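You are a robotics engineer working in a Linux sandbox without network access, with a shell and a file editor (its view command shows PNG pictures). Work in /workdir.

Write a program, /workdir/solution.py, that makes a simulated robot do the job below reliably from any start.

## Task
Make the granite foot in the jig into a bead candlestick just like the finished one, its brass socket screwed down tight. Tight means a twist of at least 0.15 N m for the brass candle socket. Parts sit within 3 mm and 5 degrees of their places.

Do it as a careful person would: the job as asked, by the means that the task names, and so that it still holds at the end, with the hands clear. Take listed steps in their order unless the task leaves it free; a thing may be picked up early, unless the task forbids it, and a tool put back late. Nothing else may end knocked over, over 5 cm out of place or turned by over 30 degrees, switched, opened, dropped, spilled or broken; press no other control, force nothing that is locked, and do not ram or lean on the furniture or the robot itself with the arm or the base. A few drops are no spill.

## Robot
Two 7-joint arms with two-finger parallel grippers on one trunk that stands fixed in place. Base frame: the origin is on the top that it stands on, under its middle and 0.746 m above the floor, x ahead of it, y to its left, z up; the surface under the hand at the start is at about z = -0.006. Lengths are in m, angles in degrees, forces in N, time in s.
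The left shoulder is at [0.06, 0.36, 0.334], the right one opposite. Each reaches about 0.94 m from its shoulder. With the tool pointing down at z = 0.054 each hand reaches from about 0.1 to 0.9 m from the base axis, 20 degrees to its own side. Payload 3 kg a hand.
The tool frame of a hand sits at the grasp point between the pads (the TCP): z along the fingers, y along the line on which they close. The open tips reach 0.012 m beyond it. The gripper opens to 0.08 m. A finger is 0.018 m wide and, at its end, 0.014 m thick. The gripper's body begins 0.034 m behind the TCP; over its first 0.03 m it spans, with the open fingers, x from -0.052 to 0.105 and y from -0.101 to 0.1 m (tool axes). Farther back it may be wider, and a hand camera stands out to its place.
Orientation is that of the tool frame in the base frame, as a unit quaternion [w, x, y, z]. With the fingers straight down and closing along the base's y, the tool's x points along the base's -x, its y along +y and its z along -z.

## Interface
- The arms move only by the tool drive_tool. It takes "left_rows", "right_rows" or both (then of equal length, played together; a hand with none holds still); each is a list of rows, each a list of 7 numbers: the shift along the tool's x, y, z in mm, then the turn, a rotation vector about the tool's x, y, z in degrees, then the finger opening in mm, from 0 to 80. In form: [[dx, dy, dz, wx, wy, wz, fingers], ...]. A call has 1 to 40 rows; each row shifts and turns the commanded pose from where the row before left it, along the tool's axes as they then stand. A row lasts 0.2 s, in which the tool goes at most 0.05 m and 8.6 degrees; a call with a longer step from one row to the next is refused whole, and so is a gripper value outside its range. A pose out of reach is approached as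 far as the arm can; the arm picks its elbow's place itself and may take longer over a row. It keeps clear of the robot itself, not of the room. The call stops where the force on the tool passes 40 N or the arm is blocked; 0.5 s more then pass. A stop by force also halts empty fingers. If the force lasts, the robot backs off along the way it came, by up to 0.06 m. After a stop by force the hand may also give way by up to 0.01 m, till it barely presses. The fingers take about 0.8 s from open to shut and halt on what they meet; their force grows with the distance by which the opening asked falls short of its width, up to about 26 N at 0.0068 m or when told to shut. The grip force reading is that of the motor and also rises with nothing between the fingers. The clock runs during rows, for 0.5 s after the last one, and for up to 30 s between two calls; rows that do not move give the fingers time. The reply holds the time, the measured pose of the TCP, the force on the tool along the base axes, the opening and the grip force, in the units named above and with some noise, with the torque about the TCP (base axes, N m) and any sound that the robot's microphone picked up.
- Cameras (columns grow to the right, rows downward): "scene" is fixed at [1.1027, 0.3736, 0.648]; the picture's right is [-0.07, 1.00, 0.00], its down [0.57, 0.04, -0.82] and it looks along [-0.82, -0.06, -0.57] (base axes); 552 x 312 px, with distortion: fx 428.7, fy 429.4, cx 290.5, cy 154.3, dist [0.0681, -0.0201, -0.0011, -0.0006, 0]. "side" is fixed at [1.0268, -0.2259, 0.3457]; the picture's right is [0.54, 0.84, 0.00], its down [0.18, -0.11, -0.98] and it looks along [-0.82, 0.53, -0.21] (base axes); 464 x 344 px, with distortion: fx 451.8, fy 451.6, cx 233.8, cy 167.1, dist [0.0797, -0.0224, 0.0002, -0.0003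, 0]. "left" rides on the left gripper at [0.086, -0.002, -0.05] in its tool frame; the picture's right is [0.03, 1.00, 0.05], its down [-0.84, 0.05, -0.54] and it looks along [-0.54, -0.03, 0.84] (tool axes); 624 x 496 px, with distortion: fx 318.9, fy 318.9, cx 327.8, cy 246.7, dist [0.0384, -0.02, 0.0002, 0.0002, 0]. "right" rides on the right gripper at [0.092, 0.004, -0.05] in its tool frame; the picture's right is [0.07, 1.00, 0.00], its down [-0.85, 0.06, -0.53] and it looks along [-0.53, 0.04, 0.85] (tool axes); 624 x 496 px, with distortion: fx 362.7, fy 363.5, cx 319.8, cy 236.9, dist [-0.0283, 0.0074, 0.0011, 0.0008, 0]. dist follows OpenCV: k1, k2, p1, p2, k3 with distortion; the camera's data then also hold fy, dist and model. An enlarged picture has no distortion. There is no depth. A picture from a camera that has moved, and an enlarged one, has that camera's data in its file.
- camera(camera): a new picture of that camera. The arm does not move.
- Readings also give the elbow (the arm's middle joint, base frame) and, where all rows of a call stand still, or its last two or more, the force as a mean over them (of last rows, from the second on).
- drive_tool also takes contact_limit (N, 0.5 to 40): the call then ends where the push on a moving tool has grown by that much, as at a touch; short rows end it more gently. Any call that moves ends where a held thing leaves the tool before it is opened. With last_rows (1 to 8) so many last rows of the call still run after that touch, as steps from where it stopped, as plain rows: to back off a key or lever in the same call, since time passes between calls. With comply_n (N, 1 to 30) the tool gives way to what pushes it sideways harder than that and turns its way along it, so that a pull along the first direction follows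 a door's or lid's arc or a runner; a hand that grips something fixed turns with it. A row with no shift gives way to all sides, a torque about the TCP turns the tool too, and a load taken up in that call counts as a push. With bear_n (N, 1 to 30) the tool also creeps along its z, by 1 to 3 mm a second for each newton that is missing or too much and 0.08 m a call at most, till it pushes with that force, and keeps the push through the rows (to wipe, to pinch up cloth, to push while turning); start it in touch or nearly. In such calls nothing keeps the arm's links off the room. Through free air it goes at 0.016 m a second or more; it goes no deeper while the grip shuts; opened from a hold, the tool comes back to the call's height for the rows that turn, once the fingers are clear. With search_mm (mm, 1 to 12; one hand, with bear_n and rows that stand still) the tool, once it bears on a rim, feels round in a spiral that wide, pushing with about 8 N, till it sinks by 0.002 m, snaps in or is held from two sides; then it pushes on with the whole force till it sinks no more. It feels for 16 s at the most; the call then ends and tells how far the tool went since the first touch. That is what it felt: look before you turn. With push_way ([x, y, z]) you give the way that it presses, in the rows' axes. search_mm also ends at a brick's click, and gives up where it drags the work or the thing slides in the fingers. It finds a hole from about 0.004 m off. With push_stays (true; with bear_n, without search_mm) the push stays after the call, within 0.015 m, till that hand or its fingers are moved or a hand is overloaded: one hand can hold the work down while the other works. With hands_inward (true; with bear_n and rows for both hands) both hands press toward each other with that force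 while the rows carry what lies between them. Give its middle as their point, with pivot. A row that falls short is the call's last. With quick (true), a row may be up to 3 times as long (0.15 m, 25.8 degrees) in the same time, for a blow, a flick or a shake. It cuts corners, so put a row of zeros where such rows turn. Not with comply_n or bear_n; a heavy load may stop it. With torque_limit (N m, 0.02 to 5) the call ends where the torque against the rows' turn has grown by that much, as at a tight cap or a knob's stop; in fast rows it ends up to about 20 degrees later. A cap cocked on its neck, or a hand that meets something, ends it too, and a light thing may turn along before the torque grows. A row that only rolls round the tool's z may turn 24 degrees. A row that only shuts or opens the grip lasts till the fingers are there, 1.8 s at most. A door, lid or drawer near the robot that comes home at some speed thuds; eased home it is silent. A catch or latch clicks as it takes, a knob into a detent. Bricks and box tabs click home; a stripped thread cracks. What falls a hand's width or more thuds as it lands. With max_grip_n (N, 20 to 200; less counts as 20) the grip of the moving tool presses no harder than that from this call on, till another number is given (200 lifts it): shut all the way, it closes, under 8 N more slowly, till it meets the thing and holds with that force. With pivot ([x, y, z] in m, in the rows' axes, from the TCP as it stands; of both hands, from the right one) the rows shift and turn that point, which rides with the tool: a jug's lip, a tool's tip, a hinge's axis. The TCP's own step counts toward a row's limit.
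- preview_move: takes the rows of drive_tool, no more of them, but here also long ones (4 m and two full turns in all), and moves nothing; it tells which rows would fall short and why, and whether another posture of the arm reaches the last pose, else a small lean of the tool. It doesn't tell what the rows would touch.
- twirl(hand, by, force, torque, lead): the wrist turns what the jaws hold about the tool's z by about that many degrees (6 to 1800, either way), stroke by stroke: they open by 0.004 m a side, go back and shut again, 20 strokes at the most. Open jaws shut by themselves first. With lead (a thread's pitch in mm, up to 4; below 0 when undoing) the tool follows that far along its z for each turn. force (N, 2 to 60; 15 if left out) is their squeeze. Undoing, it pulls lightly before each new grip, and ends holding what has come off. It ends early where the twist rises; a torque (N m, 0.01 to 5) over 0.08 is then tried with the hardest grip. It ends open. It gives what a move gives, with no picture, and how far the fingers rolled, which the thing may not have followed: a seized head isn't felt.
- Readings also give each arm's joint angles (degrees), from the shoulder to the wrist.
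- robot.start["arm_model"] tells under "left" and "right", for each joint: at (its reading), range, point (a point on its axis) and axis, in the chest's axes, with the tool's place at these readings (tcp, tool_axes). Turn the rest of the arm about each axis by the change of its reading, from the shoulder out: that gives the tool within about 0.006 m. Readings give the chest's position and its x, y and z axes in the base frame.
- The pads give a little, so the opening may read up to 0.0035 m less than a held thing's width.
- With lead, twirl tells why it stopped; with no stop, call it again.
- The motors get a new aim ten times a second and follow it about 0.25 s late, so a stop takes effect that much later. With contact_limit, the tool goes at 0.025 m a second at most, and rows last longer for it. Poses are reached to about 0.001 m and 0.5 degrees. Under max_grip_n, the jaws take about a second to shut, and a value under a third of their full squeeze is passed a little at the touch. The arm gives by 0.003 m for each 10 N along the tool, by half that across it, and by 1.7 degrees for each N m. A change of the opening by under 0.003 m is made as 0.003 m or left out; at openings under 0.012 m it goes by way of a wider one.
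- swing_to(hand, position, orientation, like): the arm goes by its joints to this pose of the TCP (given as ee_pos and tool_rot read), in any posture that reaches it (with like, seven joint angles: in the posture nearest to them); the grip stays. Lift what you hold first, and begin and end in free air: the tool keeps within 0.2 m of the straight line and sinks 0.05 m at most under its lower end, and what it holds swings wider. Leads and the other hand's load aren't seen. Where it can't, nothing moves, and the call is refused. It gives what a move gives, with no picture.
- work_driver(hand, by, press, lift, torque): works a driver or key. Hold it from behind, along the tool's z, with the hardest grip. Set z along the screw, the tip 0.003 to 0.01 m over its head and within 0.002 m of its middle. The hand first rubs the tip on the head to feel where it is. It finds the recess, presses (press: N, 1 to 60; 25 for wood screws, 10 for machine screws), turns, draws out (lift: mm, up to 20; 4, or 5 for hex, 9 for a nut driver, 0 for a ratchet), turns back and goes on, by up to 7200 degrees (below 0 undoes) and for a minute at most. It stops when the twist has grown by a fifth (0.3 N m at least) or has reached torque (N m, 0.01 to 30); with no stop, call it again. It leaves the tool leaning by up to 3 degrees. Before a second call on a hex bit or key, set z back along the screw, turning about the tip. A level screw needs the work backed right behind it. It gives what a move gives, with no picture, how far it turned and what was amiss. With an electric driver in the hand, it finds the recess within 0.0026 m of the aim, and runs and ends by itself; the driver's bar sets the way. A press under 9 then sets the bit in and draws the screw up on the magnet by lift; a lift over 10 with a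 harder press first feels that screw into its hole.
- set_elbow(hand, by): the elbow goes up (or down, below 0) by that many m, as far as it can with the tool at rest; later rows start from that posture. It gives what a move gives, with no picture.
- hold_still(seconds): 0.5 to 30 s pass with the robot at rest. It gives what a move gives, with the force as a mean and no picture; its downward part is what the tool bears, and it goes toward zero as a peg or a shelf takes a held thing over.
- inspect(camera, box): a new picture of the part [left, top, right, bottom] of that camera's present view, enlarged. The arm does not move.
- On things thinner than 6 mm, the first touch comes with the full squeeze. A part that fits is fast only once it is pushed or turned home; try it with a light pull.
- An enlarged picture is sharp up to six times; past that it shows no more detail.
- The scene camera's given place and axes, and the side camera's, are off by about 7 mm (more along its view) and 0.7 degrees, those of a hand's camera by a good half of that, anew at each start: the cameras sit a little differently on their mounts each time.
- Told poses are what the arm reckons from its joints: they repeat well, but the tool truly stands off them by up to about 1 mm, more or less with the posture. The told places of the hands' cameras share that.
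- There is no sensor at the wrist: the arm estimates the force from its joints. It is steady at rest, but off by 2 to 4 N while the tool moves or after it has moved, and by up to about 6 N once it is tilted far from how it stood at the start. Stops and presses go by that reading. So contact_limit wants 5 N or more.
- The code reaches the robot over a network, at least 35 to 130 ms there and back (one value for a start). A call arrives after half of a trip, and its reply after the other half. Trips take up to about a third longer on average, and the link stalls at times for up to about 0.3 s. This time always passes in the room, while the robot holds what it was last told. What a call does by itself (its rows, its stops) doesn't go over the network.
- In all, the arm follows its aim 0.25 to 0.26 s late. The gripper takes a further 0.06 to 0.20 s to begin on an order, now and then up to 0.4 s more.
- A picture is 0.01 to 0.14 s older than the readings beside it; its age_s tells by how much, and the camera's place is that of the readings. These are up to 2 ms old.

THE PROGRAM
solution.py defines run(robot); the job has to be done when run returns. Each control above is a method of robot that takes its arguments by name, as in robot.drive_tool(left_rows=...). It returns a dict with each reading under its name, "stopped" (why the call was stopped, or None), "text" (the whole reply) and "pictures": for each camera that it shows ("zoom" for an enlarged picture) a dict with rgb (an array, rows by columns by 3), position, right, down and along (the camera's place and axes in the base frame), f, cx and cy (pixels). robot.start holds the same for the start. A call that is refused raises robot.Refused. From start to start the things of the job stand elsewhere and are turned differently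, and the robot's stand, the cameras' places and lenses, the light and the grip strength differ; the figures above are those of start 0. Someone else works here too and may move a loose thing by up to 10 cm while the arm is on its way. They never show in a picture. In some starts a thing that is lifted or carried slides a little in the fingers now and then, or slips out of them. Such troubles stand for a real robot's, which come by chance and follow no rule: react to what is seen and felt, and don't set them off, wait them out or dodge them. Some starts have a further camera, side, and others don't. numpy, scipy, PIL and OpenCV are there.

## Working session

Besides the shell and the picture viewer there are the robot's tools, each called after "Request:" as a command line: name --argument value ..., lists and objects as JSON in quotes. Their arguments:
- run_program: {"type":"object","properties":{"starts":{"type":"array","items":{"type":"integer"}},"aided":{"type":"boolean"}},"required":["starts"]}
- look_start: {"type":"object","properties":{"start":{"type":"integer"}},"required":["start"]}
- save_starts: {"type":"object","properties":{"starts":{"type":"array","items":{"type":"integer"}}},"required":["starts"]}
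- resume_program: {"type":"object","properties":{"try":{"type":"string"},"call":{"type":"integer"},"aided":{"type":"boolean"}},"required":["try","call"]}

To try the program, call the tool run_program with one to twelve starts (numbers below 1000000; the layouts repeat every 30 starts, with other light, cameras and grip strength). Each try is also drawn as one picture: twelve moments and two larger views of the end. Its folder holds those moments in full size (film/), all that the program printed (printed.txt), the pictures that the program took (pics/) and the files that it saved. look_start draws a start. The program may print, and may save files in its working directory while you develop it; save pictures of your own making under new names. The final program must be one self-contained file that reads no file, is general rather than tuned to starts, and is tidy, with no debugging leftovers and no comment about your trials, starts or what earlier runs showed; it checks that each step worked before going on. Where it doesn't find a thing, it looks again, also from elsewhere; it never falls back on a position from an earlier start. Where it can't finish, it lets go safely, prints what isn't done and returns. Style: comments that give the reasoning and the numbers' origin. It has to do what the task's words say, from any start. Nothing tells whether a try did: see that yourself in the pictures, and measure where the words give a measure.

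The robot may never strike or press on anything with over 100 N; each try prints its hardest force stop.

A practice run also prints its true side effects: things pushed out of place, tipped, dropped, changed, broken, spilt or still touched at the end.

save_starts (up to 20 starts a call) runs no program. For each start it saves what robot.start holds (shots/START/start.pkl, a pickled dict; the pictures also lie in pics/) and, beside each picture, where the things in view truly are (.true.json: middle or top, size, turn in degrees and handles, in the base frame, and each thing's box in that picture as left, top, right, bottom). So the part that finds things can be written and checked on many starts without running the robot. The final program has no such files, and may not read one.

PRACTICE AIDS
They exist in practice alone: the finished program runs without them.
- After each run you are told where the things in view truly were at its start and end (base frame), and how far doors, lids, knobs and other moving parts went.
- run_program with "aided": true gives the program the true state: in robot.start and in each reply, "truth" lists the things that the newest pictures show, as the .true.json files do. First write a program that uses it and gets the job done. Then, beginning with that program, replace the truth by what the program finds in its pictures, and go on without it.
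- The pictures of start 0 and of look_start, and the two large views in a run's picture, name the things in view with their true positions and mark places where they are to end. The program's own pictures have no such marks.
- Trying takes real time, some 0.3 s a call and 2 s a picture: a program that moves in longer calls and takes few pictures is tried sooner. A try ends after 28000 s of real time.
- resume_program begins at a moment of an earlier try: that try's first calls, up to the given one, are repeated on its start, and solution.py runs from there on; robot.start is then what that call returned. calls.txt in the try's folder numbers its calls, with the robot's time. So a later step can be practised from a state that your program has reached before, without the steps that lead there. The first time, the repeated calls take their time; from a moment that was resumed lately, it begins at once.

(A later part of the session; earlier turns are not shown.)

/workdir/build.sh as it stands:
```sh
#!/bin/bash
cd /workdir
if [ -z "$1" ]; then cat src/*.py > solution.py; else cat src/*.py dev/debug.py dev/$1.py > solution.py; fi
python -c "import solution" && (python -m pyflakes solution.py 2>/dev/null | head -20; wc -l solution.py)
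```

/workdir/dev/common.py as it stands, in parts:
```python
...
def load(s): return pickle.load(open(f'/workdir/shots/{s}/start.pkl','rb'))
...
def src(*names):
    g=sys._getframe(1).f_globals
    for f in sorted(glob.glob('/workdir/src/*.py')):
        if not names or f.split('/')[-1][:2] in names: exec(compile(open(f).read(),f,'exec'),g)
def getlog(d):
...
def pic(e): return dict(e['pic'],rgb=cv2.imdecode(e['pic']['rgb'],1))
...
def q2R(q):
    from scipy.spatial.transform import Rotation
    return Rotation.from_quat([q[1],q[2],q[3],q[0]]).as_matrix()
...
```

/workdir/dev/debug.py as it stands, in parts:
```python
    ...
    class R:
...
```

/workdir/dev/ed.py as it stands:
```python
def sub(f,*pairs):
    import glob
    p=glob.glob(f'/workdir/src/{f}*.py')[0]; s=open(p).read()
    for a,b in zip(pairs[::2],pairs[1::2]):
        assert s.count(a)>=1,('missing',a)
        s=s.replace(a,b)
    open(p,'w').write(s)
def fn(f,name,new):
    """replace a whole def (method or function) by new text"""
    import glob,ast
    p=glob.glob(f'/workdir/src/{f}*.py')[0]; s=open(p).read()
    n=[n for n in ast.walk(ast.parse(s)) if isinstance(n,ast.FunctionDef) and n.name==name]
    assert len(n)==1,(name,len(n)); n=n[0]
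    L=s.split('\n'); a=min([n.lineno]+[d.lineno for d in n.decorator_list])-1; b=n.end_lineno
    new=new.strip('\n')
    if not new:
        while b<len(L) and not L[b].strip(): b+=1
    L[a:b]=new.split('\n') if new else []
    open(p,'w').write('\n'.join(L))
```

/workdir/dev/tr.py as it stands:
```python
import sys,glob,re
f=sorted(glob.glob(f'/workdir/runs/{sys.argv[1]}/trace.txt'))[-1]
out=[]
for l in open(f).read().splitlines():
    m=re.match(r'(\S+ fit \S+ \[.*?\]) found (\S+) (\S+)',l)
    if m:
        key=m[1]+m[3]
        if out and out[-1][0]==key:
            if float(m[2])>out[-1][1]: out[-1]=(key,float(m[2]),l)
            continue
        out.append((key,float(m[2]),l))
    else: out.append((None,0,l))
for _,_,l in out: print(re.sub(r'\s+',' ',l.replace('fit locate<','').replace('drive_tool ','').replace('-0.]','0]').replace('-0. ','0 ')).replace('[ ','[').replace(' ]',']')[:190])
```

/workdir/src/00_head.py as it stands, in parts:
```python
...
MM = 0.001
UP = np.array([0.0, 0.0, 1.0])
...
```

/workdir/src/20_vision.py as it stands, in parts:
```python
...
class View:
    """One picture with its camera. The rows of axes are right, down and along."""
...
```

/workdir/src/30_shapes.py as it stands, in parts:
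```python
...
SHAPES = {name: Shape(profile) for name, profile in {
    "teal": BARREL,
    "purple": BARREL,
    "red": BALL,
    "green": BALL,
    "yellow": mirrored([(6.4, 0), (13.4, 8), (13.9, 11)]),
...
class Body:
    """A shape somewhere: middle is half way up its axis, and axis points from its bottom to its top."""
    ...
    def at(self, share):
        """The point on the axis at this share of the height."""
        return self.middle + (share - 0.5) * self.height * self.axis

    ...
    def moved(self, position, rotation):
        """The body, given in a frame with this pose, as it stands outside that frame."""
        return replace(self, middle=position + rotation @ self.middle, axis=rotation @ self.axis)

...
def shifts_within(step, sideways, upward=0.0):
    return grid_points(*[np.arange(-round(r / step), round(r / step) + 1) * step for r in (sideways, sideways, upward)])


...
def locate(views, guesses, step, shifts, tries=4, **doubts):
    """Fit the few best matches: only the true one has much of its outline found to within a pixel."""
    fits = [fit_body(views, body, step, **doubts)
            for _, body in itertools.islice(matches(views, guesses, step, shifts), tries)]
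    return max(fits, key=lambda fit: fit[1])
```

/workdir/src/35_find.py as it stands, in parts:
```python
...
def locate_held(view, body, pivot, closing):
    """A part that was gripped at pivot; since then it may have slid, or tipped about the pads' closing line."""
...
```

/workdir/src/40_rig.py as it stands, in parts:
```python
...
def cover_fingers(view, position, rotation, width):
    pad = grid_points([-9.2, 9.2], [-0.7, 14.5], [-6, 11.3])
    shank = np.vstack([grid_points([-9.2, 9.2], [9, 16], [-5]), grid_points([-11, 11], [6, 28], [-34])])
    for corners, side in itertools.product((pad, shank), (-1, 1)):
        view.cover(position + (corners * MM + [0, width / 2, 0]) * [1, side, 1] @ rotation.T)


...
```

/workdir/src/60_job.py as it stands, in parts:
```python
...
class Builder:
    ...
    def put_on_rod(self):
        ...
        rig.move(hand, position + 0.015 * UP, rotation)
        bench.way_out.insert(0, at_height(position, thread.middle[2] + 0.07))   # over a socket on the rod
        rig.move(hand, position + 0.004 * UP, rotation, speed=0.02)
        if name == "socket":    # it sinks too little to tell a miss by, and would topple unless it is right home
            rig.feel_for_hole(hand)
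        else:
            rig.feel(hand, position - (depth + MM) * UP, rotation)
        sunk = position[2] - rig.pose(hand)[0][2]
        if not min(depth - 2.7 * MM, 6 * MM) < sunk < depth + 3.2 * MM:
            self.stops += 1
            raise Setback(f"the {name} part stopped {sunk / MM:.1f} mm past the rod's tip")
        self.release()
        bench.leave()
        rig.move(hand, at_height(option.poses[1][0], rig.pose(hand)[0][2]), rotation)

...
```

```bash
cd /workdir/dev; python tr.py 042_start91 2>/dev/null | grep -v "colour\|scan\|clutter\|look down\|green\|purple\|socket\|fit_rest\|no posture" | cut -c1-170 | head -50
```

```text
434/15 went grip the pan part left cost 5.7 tilt 0 None [40. 24. -58. 150. 53. 26. 100.] gap 18.7 
436/15 fingers<pick at [419.1 548.6 73.6] w 64.7 g 0.1 F [0.6, 0.1, -0.6] 
440/16 feel<pick at [420.6 548.9 8.1] w 64.7 g 0.0 F [0.5, 0.8, 0.5] 
442/16 feel<pick at [420. 549.2 6.5] w 64.7 g 0.1 F [1.2, 0.5, 1.5] stopped in row 5 (left hand): the force on the tool changed by as much 
444/16 fingers<pick at [420.3 549.4 6.6] w 58.0 g 0.0 F [1.1, 1.1, 0.5] stopped in row 1 (left hand): the force on the tool passed its limit a 
445/16 fingers<pick at [420.2 549.5 6.6] w 65.3 g 0.1 F [-0.6, 0.9, 0.3] 
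445/16 !! pick<add the fingers shut to 58 mm, which is not the pan part's width
467/21 went grip the pan part left cost 6.7 tilt 0 None [61. 59. -76. 147. 83. 57. 85.] gap 18.9 
468/21 fingers<pick at [420.4 549.1 73.2] w 65.3 g 0.0 F [0.3, -0.4, -0.4] 
472/22 feel<pick at [420.5 549.8 8.8] w 65.3 g 0.2 F [2.4, -0.5, 1.3] 
474/22 feel<pick at [420.8 550.1 6.7] w 65.0 g 0.0 F [0.5, 0.2, 1.6] stopped in row 6 (left hand): the force on the tool changed by as much 
476/22 fingers<pick at [421. 550.1 7.7] w 51.3 g 20.9 F [0.6, 1.1, 6.4] 
480/22 fingers<add at [419.8 550.5 18.1] w 40.0 g 0.0 F [2.1, 0.9, -1.4] 
483/22 !! move<leave the left hand fell short of its aim
496/28 went grip the pan part left cost 5.8 tilt 0 None [-58. 13. 26. 153. -20. 17. -89.] gap 20.6 
497/28 fingers<pick at [424.7 555. 73.2] w 65.0 g 0.1 F [0.4, 0.1, -0.5] 
501/29 feel<pick at [424.3 556.1 8.5] w 65.0 g 0.0 F [1.4, -0.3, 1.1] 
503/29 feel<pick at [424.8 556.2 6.4] w 65.0 g 0.0 F [-0.1, -0.5, 0.6] stopped in row 7 (left hand): the force on the tool changed by as much 
506/29 fingers<pick at [424.8 555.8 7.9] w 50.2 g 21.8 F [-1.4, -0.9, 8.5] 
509/29 fingers<add at [424.6 555.3 17.8] w 40.0 g 0.1 F [1.0, -1.5, -1.2] 
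524/35 went grip the pan part left cost 6.1 tilt 0 None [31. 22. -52. 149. 46. 24. 103.] gap 20.9 
525/35 fingers<pick at [424.8 562.2 73.9] w 65.0 g 0.0 F [2.2, 0.2, -1.0] 
529/36 feel<pick at [423.5 563.3 9.] w 65.0 g 0.0 F [0.5, 2.0, -0.1] 
531/36 feel<pick at [423.9 563.2 6.5] w 65.0 g 0.1 F [2.1, 0.0, 1.0] stopped in row 6 (left hand): the force on the tool changed by as much 
534/36 fingers<pick at [423.9 563.2 7.] w 51.3 g 19.8 F [-1.3, -1.8, 6.3] 
539/36 fingers<release at [424.3 562.1 44.5] w 62.3 g 0.1 F [1.3, 1.5, -1.5] 
556/41 went grip the pan part left cost 1.5 tilt 48 False [-52. 18. 7. 143. 66. 51. 25.] gap 11.3 
557/41 fingers<pick at [417.8 574.1 75.6] w 65.5 g 0.0 F [0.6, 1.2, -0.4] 
561/42 feel<pick at [417. 574.4 11.2] w 65.5 g 0.0 F [-0.1, 0.6, -0.2] 
563/42 fingers<pick at [416.9 574.4 11.2] w 51.0 g 22.0 F [-0.1, 0.7, -0.1] 
568/42 went put the pan part on the rod left cost 0.9 tilt 48 30 [-23. -3. -1. 145. 5. 86. 4.] gap 20.0 
570/44 put_on_rod [42, 43] found 0.68 thread at [268.9 404.5 149.1] axis [0. 0. 1.] s 0.982 err [-0.1 -0.5 -0.2]
570/45 locate_held [44] found 0.86 pan at [336.2 407.5 186.] axis [0.04 -0.07 1.] s 0.952 err [-0.8 -0.5 1.]
576/45 feel<put_on_rod at [272.4 407.1 160.7] w 51.0 g 20.8 F [-0.1, -0.7, 1.4] stopped in row 3 (left hand): the force on the tool changed by as much 
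578/45 fingers<release at [272.4 407.1 160.7] w 62.9 g 0.0 F [0.2, -0.6, 0.4] 
582/46 on_seat [45] found 0.86 pan at [269.6 404.4 148.9] axis [0. 0. 1.] s 0.953 err [-0.4 -0.6 1.9]
582/46 == added pan
```

```bash
cd /workdir; for s in 85 86 88 89 92; do echo $s $(grep "added yellow" runs/034_start$s/trace.txt) $(grep "fit_resting.* blue at" runs/034_start$s/trace.txt | tail -1 | grep -o "axis.*s 0\|axis.*s 1"); done; for s in 90 80; do grep "added pan" runs/034_start$s/trace.txt; done; cd dev; python tr.py 034_start90 2>/dev/null | sed -n '/added pan/,$p' | grep -v "colour\|scan\|clutter\|look down\|fit_rest" | cut -c1-200 | head -48
```

```text
85 474/109 == added yellow axis [ 0.62 -0.74 0.27] s 1
86 347/99 == added yellow axis [0.05 0.97 0.23] s 0
88 332/123 == added yellow axis [-0.82 0.49 0.29] s 0
89 453/112 == added yellow axis [-0.89 0.35 0.29] s 0
92 415/110 == added yellow axis [ 0.04 -0.94 0.33] s 1
468/125 == added pan
543/147 == added pan
468/125 == added pan
481/130 went grip the socket part left cost 11.2 tilt -16 True [20. 20. -2. 142. 145. -27. -44.] gap 2.6 
483/130 fingers<pick at [373.8 367.1 84.] w 40.7 g 0.1 F [0.8, 0.1, 0.3] 
488/131 feel<pick at [375.7 380.1 18.8] w 40.7 g 0.0 F [-0.8, 0.3, -1.5] 
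490/131 fingers<pick at [375.7 380.2 18.6] w 28.1 g 17.6 F [-0.6, 0.5, -1.3] 
493/131 !! call<swing swing_to was refused: it found no way there; nothing moved
493/131 !! missed swing left [-1. -8. 2. 140. 68. 43. -18.] now [15. 20. 4. 143. 141. -27. -40.]
493/131 !! call<swing swing_to was refused: it found no way there; nothing moved
493/131 !! missed swing left [15. -12. 2. 142. 85. 20. -5.] now [15. 20. 4. 143. 141. -27. -40.]
493/131 !! call<swing swing_to was refused: it found no way there; nothing moved
493/131 !! missed swing left [15. -11. 2. 145. 94. 16. -57.] now [15. 20. 4. 143. 141. -27. -40.]
493/131 !! call<swing swing_to was refused: it found no way there; nothing moved
493/131 !! missed swing left [2. 15. 4. 134. 98. 12. -22.] now [15. 20. 4. 143. 141. -27. -40.]
493/131 !! travel<travel the left arm would not swing there
495/131 !! call<swing swing_to was refused: it found no way there; nothing moved
495/131 !! missed swing left [6. 19. 3. 132. 58. 43. -28.] now [13. 17. 5. 139. 131. -19. -47.]
495/131 !! call<swing swing_to was refused: it found no way there; nothing moved
495/131 !! missed swing left [-1. 6. 4. 134. 79. 25. -37.] now [13. 17. 5. 139. 131. -19. -47.]
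495/131 !! call<swing swing_to was refused: it found no way there; nothing moved
495/131 !! missed swing left [20. -14. 3. 138. 56. 41. -51.] now [13. 17. 5. 139. 131. -19. -47.]
504/131 went put the socket part on the rod left cost 2.4 tilt 74 345 [-2. 22. 2. 125. -16. 106. -8.] gap 9.6 
506/133 put_on_rod [131, 132] found 0.73 thread at [290.6 421.2 156.3] axis [0 0. 1.] s 1.013 err [-0.4 -0.8 -0.9]
506/134 locate_held [133] found 0.51 socket at [345. 374. 170.4] axis [0 0.02 1.] s 1.004 err [0. 0. -0.6]
528/134 feel_for_hole<put_on_rod at [300.6 419.1 176.1] w 28.1 g 17.5 F [1.2, 0.1, 0.5] stopped in row 3 (left hand): it sank and bears again, or is held from 
528/134 !! put_on_rod<add the socket part stopped 9.5 mm past the rod's tip
534/134 went put the socket part on the rod left cost 1.8 tilt 73 60 [-42. 17. 0 133. 18. 102. 10.] gap 9.2 
537/136 put_on_rod [134, 135] found 0.66 thread at [291.4 421.6 157.2] axis [0 0 1.] s 1.001 err [0.4 -0.4 -0.1]
537/137 locate_held [136] found 0.49 socket at [349.9 461.9 176.9] axis [-0.01 0 1.] s 1.004 err [-0.1 -0.1 -0.1]
561/137 feel_for_hole<put_on_rod at [295.6 430.4 171.7] w 27.8 g 17.6 F [-1.4, 1.1, 8.1] 
561/137 !! put_on_rod<add the socket part stopped 7.4 mm past the rod's tip
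563/137 !! go<put_on_rod could not get into place to put the socket part on the rod: no posture is clear
563/137 !! go<put_on_rod could not get into place to put the socket part on the rod: no posture is clear
563/137 !! go<put_on_rod could not get into place to put the socket part on the rod: no posture is clear
563/138 locate_held [137] found 0.52 socket at [290.5 420.3 229.8] axis [0. -0.01 1.] s 1.002 err [0.5 0.3 -0.2]
580/138 went put the socket part down left cost 0.7 tilt -16 None [21. 12. -1. 145. 7. 39. -170.] gap 45.0 
583/138 feel<put_down at [436.3 211.7 19.] w 27.8 g 17.3 F [0.2, -0.1, 0.2] stopped in row 14 (left hand): the force on the tool changed by as muc 
585/138 fingers<release at [435.4 212.1 18.9] w 39.8 g 0.0 F [0.3, 0.2, 0.6] 
601/143 went grip the socket part left cost 1.9 tilt 40 True [24. 26. -7. 123. 12. 70. 4.] gap 45.0 
603/143 fingers<pick at [451.1 216.9 76.5] w 39.8 g 0.0 F [-0.2, -0.5, -0.5] 
607/144 feel<pick at [451.8 214.4 10.8] w 39.8 g 0.1 F [0.8, 0.5, -0.9] 
609/144 fingers<pick at [451.8 214.4 10.9] w 28.1 g 17.3 F [0.8, 0.5, -0.8] 
618/144 went put the socket part on the rod left cost 2.0 tilt -49 180 [-9. -13. 3. 142. -4. 99. -185.] gap 13.1 
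620/146 put_on_rod [144, 145] found 0.80 thread at [290.2 421.7 157.1] axis [0 0 1.] s 1.013 err [0.2 0.7 -0.1]
620/147 locate_held [146] found 0.63 socket at [318. 452.6 266.3] axis [0.02 0. 1.] s 0.999 err [0 -0.4 0.3]
644/147 feel_for_hole<put_on_rod at [291.5 421.7 186.7] w 28.1 g 17.3 F [3.9, -2.4, 7.2] 
645/147 fingers<release at [291.7 421.5 186.7] w 40.0 g 0.0 F [0.7, 0.6, 0.3] 
651/148 on_seat [147] found 0.73 socket at [290. 421.9 176.] axis [0 0 1.] s 1.004 err [0. 0.9 0.]
651/148 == added socket
```

```bash
cd /workdir/dev; cat sock.py; cat > t.py <<'EOF'
from common import *
import re,glob,pickle
src()
np.set_printoptions(suppress=True,linewidth=200,precision=1)
for d in sorted(glob.glob('/workdir/runs/03[24]_*')):
    L=pickle.load(open(d+'/log.pkl','rb'))['log']; idx=None
    for l in open(d+'/trace.txt'):
        m=re.match(r'\S+ fit \S*locate_held\S* \[(\d+)\] found \S+ socket',l)
        if m: idx=int(m[1])
        if 'feel_for_hole' in l:
            end=np.array(re.search(r'at \[(.*?)\]',l)[1].split(),float)
            e=L[idx]; h=e['hand']; p=np.array(e['reading'][h+'_ee_pos'])*1e3; T=e['truth']
            w,x,y,z=e['reading'][h+'_tool_rot']; R=Rotation.from_quat([x,y,z,w]).as_matrix()
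            rel=np.array(T['socket']['centre'])*1e3-p; sc=T['foot']['size'][2]/0.1573
            tip=np.r_[T['foot']['centre'][:2],T['foot']['foot_top_z'][1]]*1e3
            print(d[-7:],'tilt %3.0f'%np.degrees(np.arctan2(R[2,0],-R[2,2])),'rel',rel@R,'bottom-tip',end+rel-18.5*sc*UP-tip,re.search(r'F (\[.*?\])',l)[1],l.split(']')[-1].strip()[30:60])
EOF
python t.py
```

```text
import sys,glob,re,subprocess
for d in sorted(glob.glob(f'/workdir/runs/{sys.argv[1]}/trace.txt')):
    run=d.split('/')[-2]
    L=subprocess.run(['python','tr.py',run],capture_output=True,text=True).stdout.splitlines()
    name=sys.argv[2] if len(sys.argv)>2 else 'socket'
    for i,l in enumerate(L):
        if f'put the {name} part on the rod' in l and 'went' in l:
            o=[run[:3]+run[9:],re.search(r'(\w)\w+ cost',l)[1]+re.search(r'tilt (\S+)',l)[1]]
            for m in L[i+1:i+7]:
                if 'went' in m: break
                f=re.search(r'found (\S+) .* axis (\[.*?\]) .*err (\[.*\])',m)
                if f: o.append(m.split()[1][:4]+' '+f[1]+(f[2] if 'seat' in m else '')+f[3])
                if 'feel<put' in m: o.append('F'+re.search(r'F (\[.*?\])',m)[1].replace(',','')+('STOP' if 'stopped' in m else ''))
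                if '!!' in m: o.append(m[m.index('!!'):][:70])
            print(*o)Traceback (most recent call last):
  File "/workdir/dev/t.py", line 12, in <module>
    e=L[idx]; h=e['hand']; p=np.array(e['reading'][h+'_ee_pos'])*1e3; T=e['truth']
      ~^^^^^
TypeError: list indices must be integers or slices, not NoneType
```

```bash
cd /workdir/dev; sed -i 's/03\[24\]_/034_/' t.py; python t.py
```

```text
start71 tilt  90 rel [-6.4 -0.8  3.3] bottom-tip [ 0.7 -1.  -6. ] [1.9, 3.2, 7.6] 
start72 tilt  66 rel [-4.1  0.7  6.5] bottom-tip [ 0.3 -0.5 -3.1] [-0.8, 3.3, 4.4] 
start73 tilt  88 rel [-9.8  0.3 11.2] bottom-tip [-0.3 -0.3 -5.3] [-2.8, 6.8, 2.4] 
start80 tilt  90 rel [-11.2  -0.4   5.6] bottom-tip [ 0.   0.6 -1. ] [1.3, 0.7, 2.4] 
start80 tilt  89 rel [-13.   -0.4   6.7] bottom-tip [-1.7 -0.7 -4.2] [4.5, 4.7, 3.6] 
start80 tilt  89 rel [-12.7  -0.6   6.1] bottom-tip [-0.6  0.9 -4.6] [3.5, -0.7, 6.9] 
start80 tilt  90 rel [-12.6  -0.8   6.4] bottom-tip [-0.3 -0.7 -5.2] [3.5, 0.5, 5.4] 
start85 tilt  89 rel [-6.8  0.2  4.8] bottom-tip [-1.4  0.6 -3.4] [3.9, -1.0, 5.3] 
start86 tilt  66 rel [-4.9 -0.   5.2] bottom-tip [-0.1 -0.2 -5.5] [-0.3, 1.0, 6.3] 
start87 tilt -50 rel [ 6.7  0.7 10. ] bottom-tip [-0.1 -0.9 -4.8] [-0.3, 1.4, 8.0] 
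start88 tilt  65 rel [-6.6 -0.2  7.3] bottom-tip [-0.1 -0.8 -4.4] [0.7, 2.5, 6.2] 
start89 tilt  66 rel [-4.9  0.3  5. ] bottom-tip [-0.5  1.2 -3.3] [-2.7, -1.1, 2.3] 
start90 tilt  74 rel [-2.8 -0.2 10.8] bottom-tip [ 0.3 -0.6 -9.1] [1.2, 0.1, 0.5] it sank and bears again, or is
start90 tilt  73 rel [ 3.5 -0.6  9.9] bottom-tip [-0.1 -1.  -7.4] [-1.4, 1.1, 8.1] 
start90 tilt -49 rel [ 8.  -0.4  9.5] bottom-tip [-0.4  1.1 -5.1] [3.9, -2.4, 7.2] 
start92 tilt  90 rel [-7.4 -0.4  4. ] bottom-tip [-0.7  1.1 -5.1] [-2.9, 3.4, 7.6] 
```

```bash
cd /workdir/dev; cat > e.py <<'EOF'
from ed import *
sub('60','''        if not min(depth - 2.7 * MM, 6 * MM) < sunk < depth + 3.2 * MM:
''','''        # A stop that comes again and again is more likely an error in the part's height than a miss.
        if sunk < min(depth - (2.7 + 0.7 * self.stops) * MM, 6 * MM):
''')
EOF
PYTHONPATH=. python e.py; cd ..; for s in 85 86 88 89 92 71 72 73; do echo $s $(for n in teal cream red yellow blue; do grep "fit_resting.* $n at" runs/034_start$s/trace.txt | tail -1 | grep -o "axis.*\] s" | awk '{print $(NF-1)$(NF-2)}' | cut -c1-6; done) $(grep "== added" runs/034_start$s/trace.txt | cut -d/ -f1); done
```

```text
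85 -0.01] 0.02]0 0.08]0 -0.02] 0.27]- 244 321 402 474 518 563 690
86 0.04]0 -0.02] 0.01]0 0.66]0 0.23]0 179 247 297 347 394 456 534
88 -0.04] -0.02] ]-0. 0.76]- 0.29]0 161 215 284 332 375 418 485
89 ]0. ]1. 0.06]0 0.77]0 0.29]0 181 339 409 453 498 546 625
92 ]-0. -0.01] 0.02]1 -0.05] 0.33]- 206 289 367 415 481 529 609
71 0.03]0 0.06]0 -0.03] ]0. 0.26]0 180 247 313 393 457 506 574
72 0.04]0 -0.03] ]-0. -0.05] 0.26]0 188 252 306 365 410 456 530
73 ]0. -0.11] ]-0. ]0.8 0.28]0 220 295 342 405 457 678 740
```

```bash
cd /workdir; grep -n " 33[12]\.[0-9] s" runs/034_start88/calls.txt; echo "dict(run='034_start88',stack='teal cream red yellow'.split(),do=\"B.pick('blue'); b.loose['blue'].axis=UP; B.put_down(); B.way_up['blue']=-1; B.add('blue')\")" > dev/resume.cfg; ./build.sh res
```

```text
235:235 331.1 s drive_tool
236:236 332.9 s drive_tool
237:237 332.9 s inspect
2279 solution.py
```

Request:
resume_program --try "034_start88" --call 237 --aided true

```text
start 88: the program ran to its end; ended at 543 s after 133 calls; force stops 0; side effects: none; picture: runs/043_start88/film.png
truly, at the start (base frame, m): teal clay bead middle [0.662, -0.22, 0.003], turned -86.0 degrees; cream clay bead middle [0.23, -0.224, 0.0], turned 73.0 degrees; red clay bead middle [0.451, -0.103, 0.005], turned -113.0 degrees; yellow clay bead middle [0.344, -0.167, 0.001], turned -78.0 degrees; blue clay bead middle [0.279, -0.322, 0.001], turned 32.0 degrees; enamel drip pan middle [0.502, -0.42, -0.004], turned -151.0 degrees; brass candle socket middle [0.574, -0.064, 0.004], turned -148.0 degrees; finished candlestick middle [0.232, -0.438, 0.09], turned 151.0 degrees; granite foot middle [0.424, -0.243, 0.075], turned 140.0 degrees; green clay bead middle [0.583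, -0.33, 0.005], turned 172.0 degrees; sample sign middle [0.457, -0.624, 0.008], turned 139.0 degrees; purple clay bead middle [0.639, -0.395, 0.003], turned 104.0 degrees
truly, at the end (base frame, m): teal clay bead middle [0.425, -0.243, 0.037], turned -156.0 degrees; cream clay bead middle [0.424, -0.242, 0.059], turned 95.0 degrees; red clay bead middle [0.424, -0.242, 0.083], turned -119.0 degrees; yellow clay bead middle [0.424, -0.242, 0.108], turned -129.0 degrees; blue clay bead middle [0.424, -0.242, 0.129], turned -2.0 degrees; enamel drip pan middle [0.502, -0.42, -0.004], turned -151.0 degrees; brass candle socket middle [0.574, -0.064, 0.004], turned -148.0 degrees
real 224 cpu 69 542/57
```

```bash
cd /workdir/dev; python tr.py 043_start88 2>/dev/null | grep -v "colour\|scan\|clutter\|look down\|green\|purple\|socket\| pan " | cut -c1-170 | head -50
```

```text
334/9 fit_resting [8] found 0.50 blue at [278.8 -321.4 1.1] axis [0.03 0.01 1.] s 0.972 err [-0.2 0.6 0.1]
345/17 fit_resting [16] found 0.81 blue at [279.3 -321.5 1.1] axis [0. 0 1.] s 0.980 err [0.3 0.5 0.1]
358/17 went grip the blue part right cost 1.2 tilt 40 False [-3. 6. 8. 160. 7. 54. 4.] gap 16.9 
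359/17 fingers<pick at [283.1 -321.6 73.] w 41.0 g 0.1 F [-0.4, 0.5, -0.2] 
359/18 fit_resting [17] found 0.71 blue at [279.2 -321.6 1.1] axis [0 0. 1.] s 0.977 err [0.2 0.4 0.1]
363/18 feel<pick at [282.7 -321.8 8.9] w 41.0 g 0.1 F [-0.1, 1.6, -0.7] 
365/18 fingers<pick at [282.8 -321.8 8.8] w 27.1 g 17.4 F [-0.1, 1.6, -0.8] 
368/19 locate_held [18] found 0.66 blue at [279.5 -321.9 65.9] axis [-0.02 0 1.] s 0.966 err [0.5 0.1 0.9]
383/19 went put the blue part down right cost 0.4 tilt 41 None [43. 17. 6. 142. 12. 61. 10.] gap 45.0 
387/19 feel<put_down at [248. -91.6 8.6] w 27.1 g 18.4 F [1.3, 0.3, 0.7] stopped in row 14 (right hand): the force on the tool changed by as mu 
388/19 fingers<release at [248. -91.7 8.6] w 39.1 g 0.1 F [1.0, 0.4, 0.5] 
392/24 fit_resting [23] found 0.83 blue at [244.7 -92.5 1.1] axis [0.03 -0.02 1.] s 0.983 err [-0.3 0.5 0.1]
417/24 went grip the blue part left cost 2.0 tilt -28 None [14. 31. 43. 150. -14. -10. -41.] gap 45.0 
420/24 fingers<pick at [245.2 -91.1 74.5] w 39.6 g 0.0 F [-0.6, -0.6, -1.6] 
420/25 fit_resting [24] found 0.78 blue at [247. -97. 1.1] axis [0.01 0 1.] s 0.966 err [2. -4. 0.1]
427/25 went grip the blue part left cost 1.0 tilt -28 None [14. 31. 43. 149. -14. -10. -41.] gap 45.0 
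428/25 fingers<pick at [247.2 -95.5 74.7] w 39.6 g 0.1 F [-0.8, -0.4, -1.0] 
428/26 fit_resting [25] found 0.76 blue at [246.7 -97.2 1.1] axis [0.01 0 1.] s 0.966 err [1.7 -4.2 0.1]
433/26 feel<pick at [245.7 -95.7 9.5] w 39.6 g 0.2 F [1.0, 0.0, -0.2] 
435/26 fingers<pick at [246.5 -95.4 9.3] w 27.0 g 18.7 F [0.3, -0.2, 0.4] 
440/26 fingers<release at [246.5 -95.5 11.6] w 39.0 g 0.2 F [-0.9, -0.1, -3.0] 
445/31 fit_resting [30] found 0.09 blue at [253.1 -109.8 2.8] axis [0.73 0.64 0.23] s 0.968 err [-0.9 -39.8 1.8]
445/32 fit_resting [31] found 0.72 blue at [257.1 -67.9 1.1] axis [-0.01 -0.01 1.] s 0.973 err [3.1 2.1 0.1]
456/32 went grip the blue part left cost 1.1 tilt 52 None [75. 38. 0 106. -23. 84. -17.] gap 45.0 
457/32 fingers<pick at [255.5 -71.8 72.1] w 39.0 g 0.1 F [-1.6, -1.0, -0.1] 
457/33 fit_resting [32] found 0.81 blue at [257.8 -70.3 1.1] axis [0 0. 1.] s 0.957 err [3.8 -0.3 0.1]
461/33 feel<pick at [257.8 -73.7 7.6] w 39.0 g 0.0 F [-1.6, -0.2, -0.6] 
463/33 fingers<pick at [257.9 -73.8 7.6] w 27.0 g 19.5 F [-1.6, -0.1, -0.2] 
468/33 fingers<release at [255.8 -72. 11.7] w 39.0 g 0.1 F [0.0, 0.4, -1.3] 
476/38 fit_resting [37] found 0.35 blue at [256. -79.6 2.8] axis [0.2 0.94 0.27] s 0.968 err [4. 2.4 -0.2]
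476/39 fit_resting [38] found 0.34 blue at [256. -79.7 2.8] axis [0.2 0.95 0.26] s 0.965 err [4. 2.3 -0.2]
476/40 fit_resting [39] found 0.20 blue at [9.8 47.4 2.8] axis [-0.01 0.98 0.2] s 0.968 err [-242.2 129.4 -0.2]
481/45 fit_resting [44] found 0.45 blue at [248.2 -83.4 2.8] axis [0.11 0.96 0.26] s 0.966 err [-3.8 -1.4 -0.2]
489/50 fit_resting [49] found 0.38 blue at [254. -78.4 2.8] axis [0.27 0.93 0.27] s 0.962 err [2. 3.6 -0.2]
489/51 fit_resting [50] found 0.15 blue at [8.9 52.1 2.8] axis [-0.25 0.96 0.16] s 0.969 err [-243.1 134.1 -0.2]
489/52 fit_resting [51] found 0.38 blue at [254. -78.4 2.8] axis [0.28 0.92 0.27] s 0.960 err [2. 3.6 -0.2]
502/52 went grip the blue part left cost 4.4 tilt -24 False [44. 27. 25. 125. -30. 55. -191.] gap 45.0 
503/52 fingers<pick at [255.2 -74.8 73.4] w 39.0 g 0.1 F [0.5, 0.2, -1.1] 
503/53 fit_resting [52] found 0.69 blue at [249.6 -80. 2.8] axis [0.22 0.9 0.38] s 0.955 err [-2.4 2. -0.2]
507/53 feel<pick at [251.4 -76.8 8.6] w 39.0 g 0.0 F [-0.1, -0.2, -1.5] 
509/53 fingers<pick at [251.3 -76.7 8.6] w 26.8 g 18.4 F [-0.3, -0.1, -1.4] 
518/53 went put the blue part on the rod left cost 4.2 tilt 88 165 [83. 39. -4. 112. -111. 74. -26.] gap 4.6 
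520/55 put_on_rod [53, 54] found 0.30 thread at [423.7 -247.2 145.8] axis [0 0. 1.] s 0.968 err [-0.3 -4.2 -1.6]
520/56 locate_held [55] found 0.71 blue at [366.3 -196.7 154.4] axis [0. -0.03 -1.] s 0.968 err [0.3 -3.7 -2.6]
527/56 feel<put_on_rod at [419.3 -242.6 122.] w 26.8 g 19.5 F [-2.2, 0.7, -3.5] 
529/56 fingers<release at [418.6 -242.4 121.9] w 38.8 g 0.1 F [-3.2, 0.4, -3.5] 
534/57 on_seat [56] found 0.63 blue at [424.2 -246.5 128.4] axis [0 -0.01 -1.] s 0.968 err [0.2 -4.5 -0.6]
534/57 == added blue
```

```bash
cd /workdir; for f in runs/0{29,32,34}_*/trace.txt; do grep " sample \[" $f | grep -o "blue[+-]" | tr '\n' ' '; echo -n "| "; done; echo; sed -n 118,190p src/35_find.py; sed -n 178,230p src/30_shapes.py
```

```text
blue+ blue+ | blue+ blue+ | blue+ blue+ | blue+ blue+ | blue+ | blue+ blue+ | blue+ blue+ | blue+ | blue+ blue+ | blue+ blue+ | blue+ blue+ | blue+ blue+ | blue+ blue+ | blue+ blue+ | blue+ blue+ | blue+ blue+ | blue+ blue+ | blue+ blue+ | blue+ | blue+ | blue+ | blue+ blue+ | blue+ blue+ blue+ blue+ blue+ blue+ | blue+ blue+ | blue+ blue+ | blue+ blue+ | blue+ blue+ | blue+ blue+ | blue+ blue+ | blue+ blue+ | blue+ blue+ | blue+ blue+ | blue+ blue+ | blue+ blue+ | blue+ | blue+ blue+ | 
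def locate_held(view, body, pivot, closing):
    """A part that was gripped at pivot; since then it may have slid, or tipped about the pads' closing line."""
    def evidence(fit):
        """A ball's outline fits at any tip, and nearly at any distance; the true pose also accounts for the rim
        of the bore. Most parts stay as they were gripped, so 10 mm or 40 degrees away takes twice the evidence."""
        seen, found = fit
        change = np.linalg.norm(seen.middle - body.middle) / 0.01 + angle_between(seen.axis, body.axis) / 40
        return found * np.sqrt(view.shows(seen.outline(view)[0]).sum()) / (1 + change)

    fits = []
    for tip, further in itertools.product(range(-24, 25, 8), (-5, 0, 5)):
        guess = replace(body, middle=body.middle - pivot).moved(pivot, turn(closing, tip))
        shifts = grid_points(range(-2, 3), range(-12, 13), [further]) * MM @ view.axes
        fits.append(locate([view], [guess], MM, shifts, 2, shift=(2, 2, 2), lean=4, grow=0.006))
    return max(fits, key=evidence)


def square_outline(middle, half, yaw):
    along = np.repeat([heading(yaw + more) for more in range(0, 360, 90)], 15, 0)
    return middle + half * (np.cross(along, UP) + np.tile(np.linspace(-0.9, 0.9, 15), 4)[:, None] * along), along


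def locate_post(low, high, base, doubt):
    """The collar near base in the low pictures, then the threaded tip over it in the high ones.
    The polished rod between them is no use: its highlights are stronger than its outline."""
    collars = [Body("collar", COLLAR, base, UP, scale) for scale in (0.95, 1.04)]
    collar, collar_found = locate(low, collars, 1.3 * MM, shifts_within(1.3 * MM, doubt, 0.013), 8, grow=0.04)
    thread = Body("thread", THREAD, collar.at(0) + (POST.height - THREAD.height / 2) * collar.scale * UP, UP, collar.scale)
    thread, thread_found = locate(high, [thread], 0.5 * MM, shifts_within(0.5 * MM, 3 * MM, 4 * MM), 8, grow=0.02)
    scale = (thread.at(1)[2] - collar.at(0)[2]) / POST.height
    return Body("post", POST, (thread.at(1) + collar.at(0)) / 2, UP, scale), min(collar_found, thread_found)


def read_beads(views, crown, level):
    """The beads of a finished candlestick that stands at this level, from the bottom up: of all
    the orders that fill the space under its pan, the one whose colours and outlines fit best."""
    tallness = (crown.at(0)[2] - level) / PAN_LEVEL
    shapes = {name: SHAPES[name].stretched(tallness / crown.scale) for name in BEADS}

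    # The beads' flanks get about half of their light from the table, which fills most of each picture.
    tints = [np.sqrt(np.median(view.rgb, (0, 1)) + 1) for view in views]

    def rate(bead):
        colours = []
        for view, tint in zip(views, tints):
            points = bead.surface(view)
            flank = np.abs(points[:, 2] - bead.middle[2]) < 0.3 * bead.height
            seen = view.colours(points[flank & crown.shape.visible(crown.own(points), crown.own(view.eye))])
            colours += list(seen[seen.max(1) < 250] * tint.min() / tint)
        colour = colour_likeness(bead.name, colours).mean() if colours else 0.4
        return colour / 2 + support(views, bead.outline, shifts_within(MM, MM, MM), MM).max(), colour, bead

    @cache
    def rated(name, top_mm):
        middle = at_height(crown.middle, level + tallness * (top_mm * MM - SHAPES[name].height / 2))
        return max((rate(Body(name, shapes[name], middle, way_up * UP, crown.scale))
                    for way_up in ((1,) if name in SAME_BOTH_WAYS else (1, -1))), key=lambda rating: rating[0])

    orders = []
    for names in itertools.chain(*(itertools.permutations(BEADS, count) for count in (4, 5, 6))):
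        tops = SLAB_HEIGHT + COLLAR.height + np.cumsum([SHAPES[name].height for name in names])
        if abs(tops[-1] - PAN_LEVEL) < 5 * MM:
            scores, colours, beads = zip(*(rated(name, round(top / MM)) for name, top in zip(names, tops)))
            orders.append((np.mean(scores), min(colours), beads))
    (runner_up, _, _), (best, colour, beads) = sorted(orders, key=lambda order: order[0])[-2:]
    if colour < 0.2 or best < runner_up + 0.03:
        raise Setback("not every bead of the candlestick is clear")
    return beads
    def place(x, own, view):
        middle, rotation, scale = pose(x)
        slip = x[6:].reshape(-1, 2)[views.index(view)] @ view.axes[:2]
        return middle + scale * (own - centre) @ rotation.T + slip

    centre = body.shape.height / 2 * UP
    # The arm's errors differ between views, by about a thousandth of their distance.
    slips = [np.linalg.norm(views[0].eye - views[-1].eye) / 1000] * (2 * len(views))
    spread = np.r_[np.multiply(shift, MM), np.radians([lean, lean]), grow, slips] + 1e-8
    x, found = fit_edges(views, model, place, spread, narrowing(reach, RIB_DEPTH.get(body.name, 0.1 * MM)))
    middle, rotation, scale = pose(x)
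    return replace(body, middle=middle, axis=rotation[:, 2], scale=scale), found


def support(views, outline, shifts, step):
    """Agreement (0 to 1) of an outline with the pictures at each of many shifts, step apart."""
    sectors, in_sight = [], 0.0
    for view in views:
        points, tangents = outline(view)
        shown = view.shows(points)
        if shown.any():
            some = np.flatnonzero(shown)[::shown.sum() // 150 + 1]
            pixels, normals = outline_in(view, points[some], tangents[some])
            blur = 2.0 ** np.round(np.log2(np.clip(0.3 * step * view.pixels_per_metre(points.mean(0)), 1, 8)))
            sectors += by_sector(pixels, agreement(view, points[some], normals, shifts, blur))
            in_sight += shown.mean()
    # A mostly hidden outline proves little.
    return all_round(sectors, 0.1) * min(in_sight / 0.6, 1) if sectors else np.zeros(len(shifts))


SEEN, SURE = 0.22, 0.38     # shares of an outline found: chance gives about 0.1, a clear view 0.5 and more


def shifts_within(step, sideways, upward=0.0):
    return grid_points(*[np.arange(-round(r / step), round(r / step) + 1) * step for r in (sideways, sideways, upward)])


def matches(views, guesses, step, shifts):
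    """Slide each guessed body about. Yields the agreement and the body for each distinct match, best first."""
    scores = np.array([support(views, body.outline, shifts, step) for body in guesses])
    while scores.max() > -1:
        guess, shift = np.unravel_index(scores.argmax(), scores.shape)
        yield scores.max(), replace(guesses[guess], middle=guesses[guess].middle + shifts[shift])
        scores[guess, np.linalg.norm(shifts - shifts[shift], axis=1) < 2.5 * step] = -1


def locate(views, guesses, step, shifts, tries=4, **doubts):
    """Fit the few best matches: only the true one has much of its outline found to within a pixel."""
    fits = [fit_body(views, body, step, **doubts)
            for _, body in itertools.islice(matches(views, guesses, step, shifts), tries)]
    return max(fits, key=lambda fit: fit[1])
```

```bash
cd /workdir/dev; ls; cat hds.py | head -40; sed -n 1,40p show.py
```

```text
cal.py
collect1.py
collect2.py
common.py
cream.pkl
cream.py
debug.py
ds.py
ds2.py
ds3.py
ds4.py
e.py
ed.py
exp_pan.py
extra.json
fake.py
full.py
hds.pkl
hds.py
hds2.py
hds2_0.pkl
hds2_1.pkl
hds3.py
hds4.py
held.py
kin0.py
lib0.py
masttest.py
moved.py
o1.txt
o2.txt
pad2.py
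padfit.py
pads.pkl
prof.py
rb.py
res.py
resume.cfg
resume.py
rrt.py
screwtest.py
searchtest.py
show.py
showlog.py
sock.py
sw.py
sw2.py
swingtest.py
t.py
t2.py
tr.py
truths.pkl
tw.py
why.py
why2.py
from common import *
import re
src()
np.set_printoptions(suppress=True,legacy='1.25',linewidth=200)
C=[]
for run in sorted(glob.glob('/workdir/runs/*')):
    run=run.split('/')[-1]
    if int(run[:3])<21: continue
    try: D=getlog(run)
    except Exception: continue
    L=D['log']; F=D['fits']; T=open(f'/workdir/runs/{run}/trace.txt').read().splitlines()
    sc=[float(l.split()[3]) for l in T if 'foot scale' in l]
    if not sc: continue
    grips={}
    for l in T:
        m=re.match(r'\d+/(\d+)\s+drive_tool fingers<pick at \[(.*?)\] w (\S+) g (\S+)',l)
        if m and float(m[4])>8: grips[int(m[1])]=np.array(m[2].split(),float)/1e3
    for i,e in enumerate(L):
        if e['tag'].startswith('look_at_held') and e['truth']:
            fs=[f for f in F if f[0]==[i]]
            g=[k for k in grips if k<=i]
            if not fs or not g: continue
            g=max(g); name=fs[0][1]
            cf=[f for f in F if f[0]==[g-1] and f[1]==name]
            if not cf or name not in e['truth']: continue
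            f=max(cf,key=lambda f:f[-1]); h=e['hand']
            R=q2R(L[g-1]['reading'][h+'_tool_rot'])
            prior=Builder.as_gripped(Body(name,SHAPES[name],f[3],f[4],sc[0]),grips[g],R)
            nth=sum(1 for k in range(g,i) if L[k]['tag'].startswith('look_at_held'))
            C.append(dict(run=run,i=i,e=e,name=name,pm=prior.middle,pa=prior.axis,scale=sc[0],nth=nth,truth=e['truth'][name],gtilt=np.degrees(np.arctan2(R[2,0],-R[2,2]))))
pickle.dump(C,open('hds.pkl','wb'))
print(len(C))
from common import *
src()
D=getlog(sys.argv[1]); L=D['log']
if len(sys.argv)==2:
    print(' '.join(f"{i}:{e['tag']}" for i,e in enumerate(L) if i==0 or e['tag']!=L[i-1]['tag']),len(L)); sys.exit()
sel=eval(sys.argv[2]); n=int(sys.argv[3]); sc=float(sys.argv[4])
ims=[]
for i in sel:
    if i>=len(L): continue
    e=L[i]; v=View(pic(e),e['err'] if e['err'] is not None else (0,)*6); k=sc*624/v.size[0]
    im=cv2.resize(v.rgb,None,fx=k,fy=k,interpolation=cv2.INTER_AREA)
    fits=[f for f in D.get('fits',[]) if i in f[0]]
    if fits and len(sys.argv)<6:
        _,name,prof,m,a,s,f=max(fits,key=lambda f:f[-1])
        dots(im,(v.project(Body(name,Shape(prof/MM),m,a,s).outline(v)[0])+.5)*k-.5,r=0.8)
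    ims.append(label(im,f"{i} {e['tag']}"))
save('log.png',grid(ims,n))
```

```bash
cd /workdir/dev; cat > t.py <<'EOF'
from common import *
src()
np.set_printoptions(suppress=True,legacy='1.25',linewidth=200,precision=2)
C=[c for c in pickle.load(open('hds.pkl','rb')) if c['name']=='blue']
out=[]
for c in C:
    e=c['e']; h=e['hand']; v=View(pic(e),e['err']); p=np.array(e['reading'][h+'_ee_pos']); R=q2R(e['reading'][h+'_tool_rot'])
    cover_fingers(v,p,R,e['reading'][h+'_width'])
    r=[]
    for s in (1,-1):
        b=Body('blue',SHAPES['blue'],c['pm'],s*c['pa'],c['scale']).moved(p,R)
        r.append(locate_held(v,b,b.at(.7),R[:,1])[1])
    out.append('%.0f:%.2f/%.2f'%(np.degrees(np.arctan2(c['pa'][0],-c['pa'][2])),*r))
print(*out)
D=getlog('043_start88'); L=D['log']
for i in (8,16,17,23,24,25,31,32):
    e=L[i]; h=e['hand']; v=View(pic(e),e['err']); cover_fingers(v,np.array(e['reading'][h+'_ee_pos']),q2R(e['reading'][h+'_tool_rot']),e['reading'][h+'_width'])
    f=max([f for f in D['fits'] if f[0]==[i]],key=lambda f:f[-1])
    print(i,[round(locate([v],[Body('blue',SHAPES['blue'],f[3],s*UP,0.968)],MM,shifts_within(MM,0.012),8,shift=(5,5,0),lean=3,grow=0.005)[1],2) for s in (1,-1)])
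EOF
python t.py; python show.py 043_start88 "[16,17,31,32,52,56]" 3 0.6 x
```

```text
24:0.68/0.62 -12:0.76/0.16 48:0.61/0.28 24:0.67/0.64 41:0.64/0.21 12:0.64/0.22 24:0.68/0.24 24:0.64/0.22 24:0.72/0.24 40:0.77/0.27 48:0.75/0.29 40:0.59/0.23 4:0.64/0.14 24:0.63/0.23 24:0.69/0.22 24:0.59/0.18 24:0.67/0.24 24:0.60/0.19 12:0.63/0.22 24:0.63/0.18 41:0.76/0.30 44:0.76/0.30 25:0.70/0.21 40:0.68/0.28 24:0.73/0.22 24:0.65/0.28 29:0.75/0.61 32:0.62/0.19 24:0.67/0.19 12:0.66/0.20 24:0.58/0.21 16:0.57/0.84 29:0.70/0.23 -0:0.71/0.17 40:0.58/0.27 52:0.72/0.34 25:0.62/0.24 40:0.61/0.21 48:0.70/0.30 25:0.72/0.27 24:0.67/0.22
8 [0.48, 0.35]
16 [0.8, 0.37]
17 [0.71, 0.31]
23 [0.84, 0.42]
24 [0.77, 0.11]
25 [0.76, 0.1]
31 [0.72, 0.44]
32 [0.8, 0.31]
```

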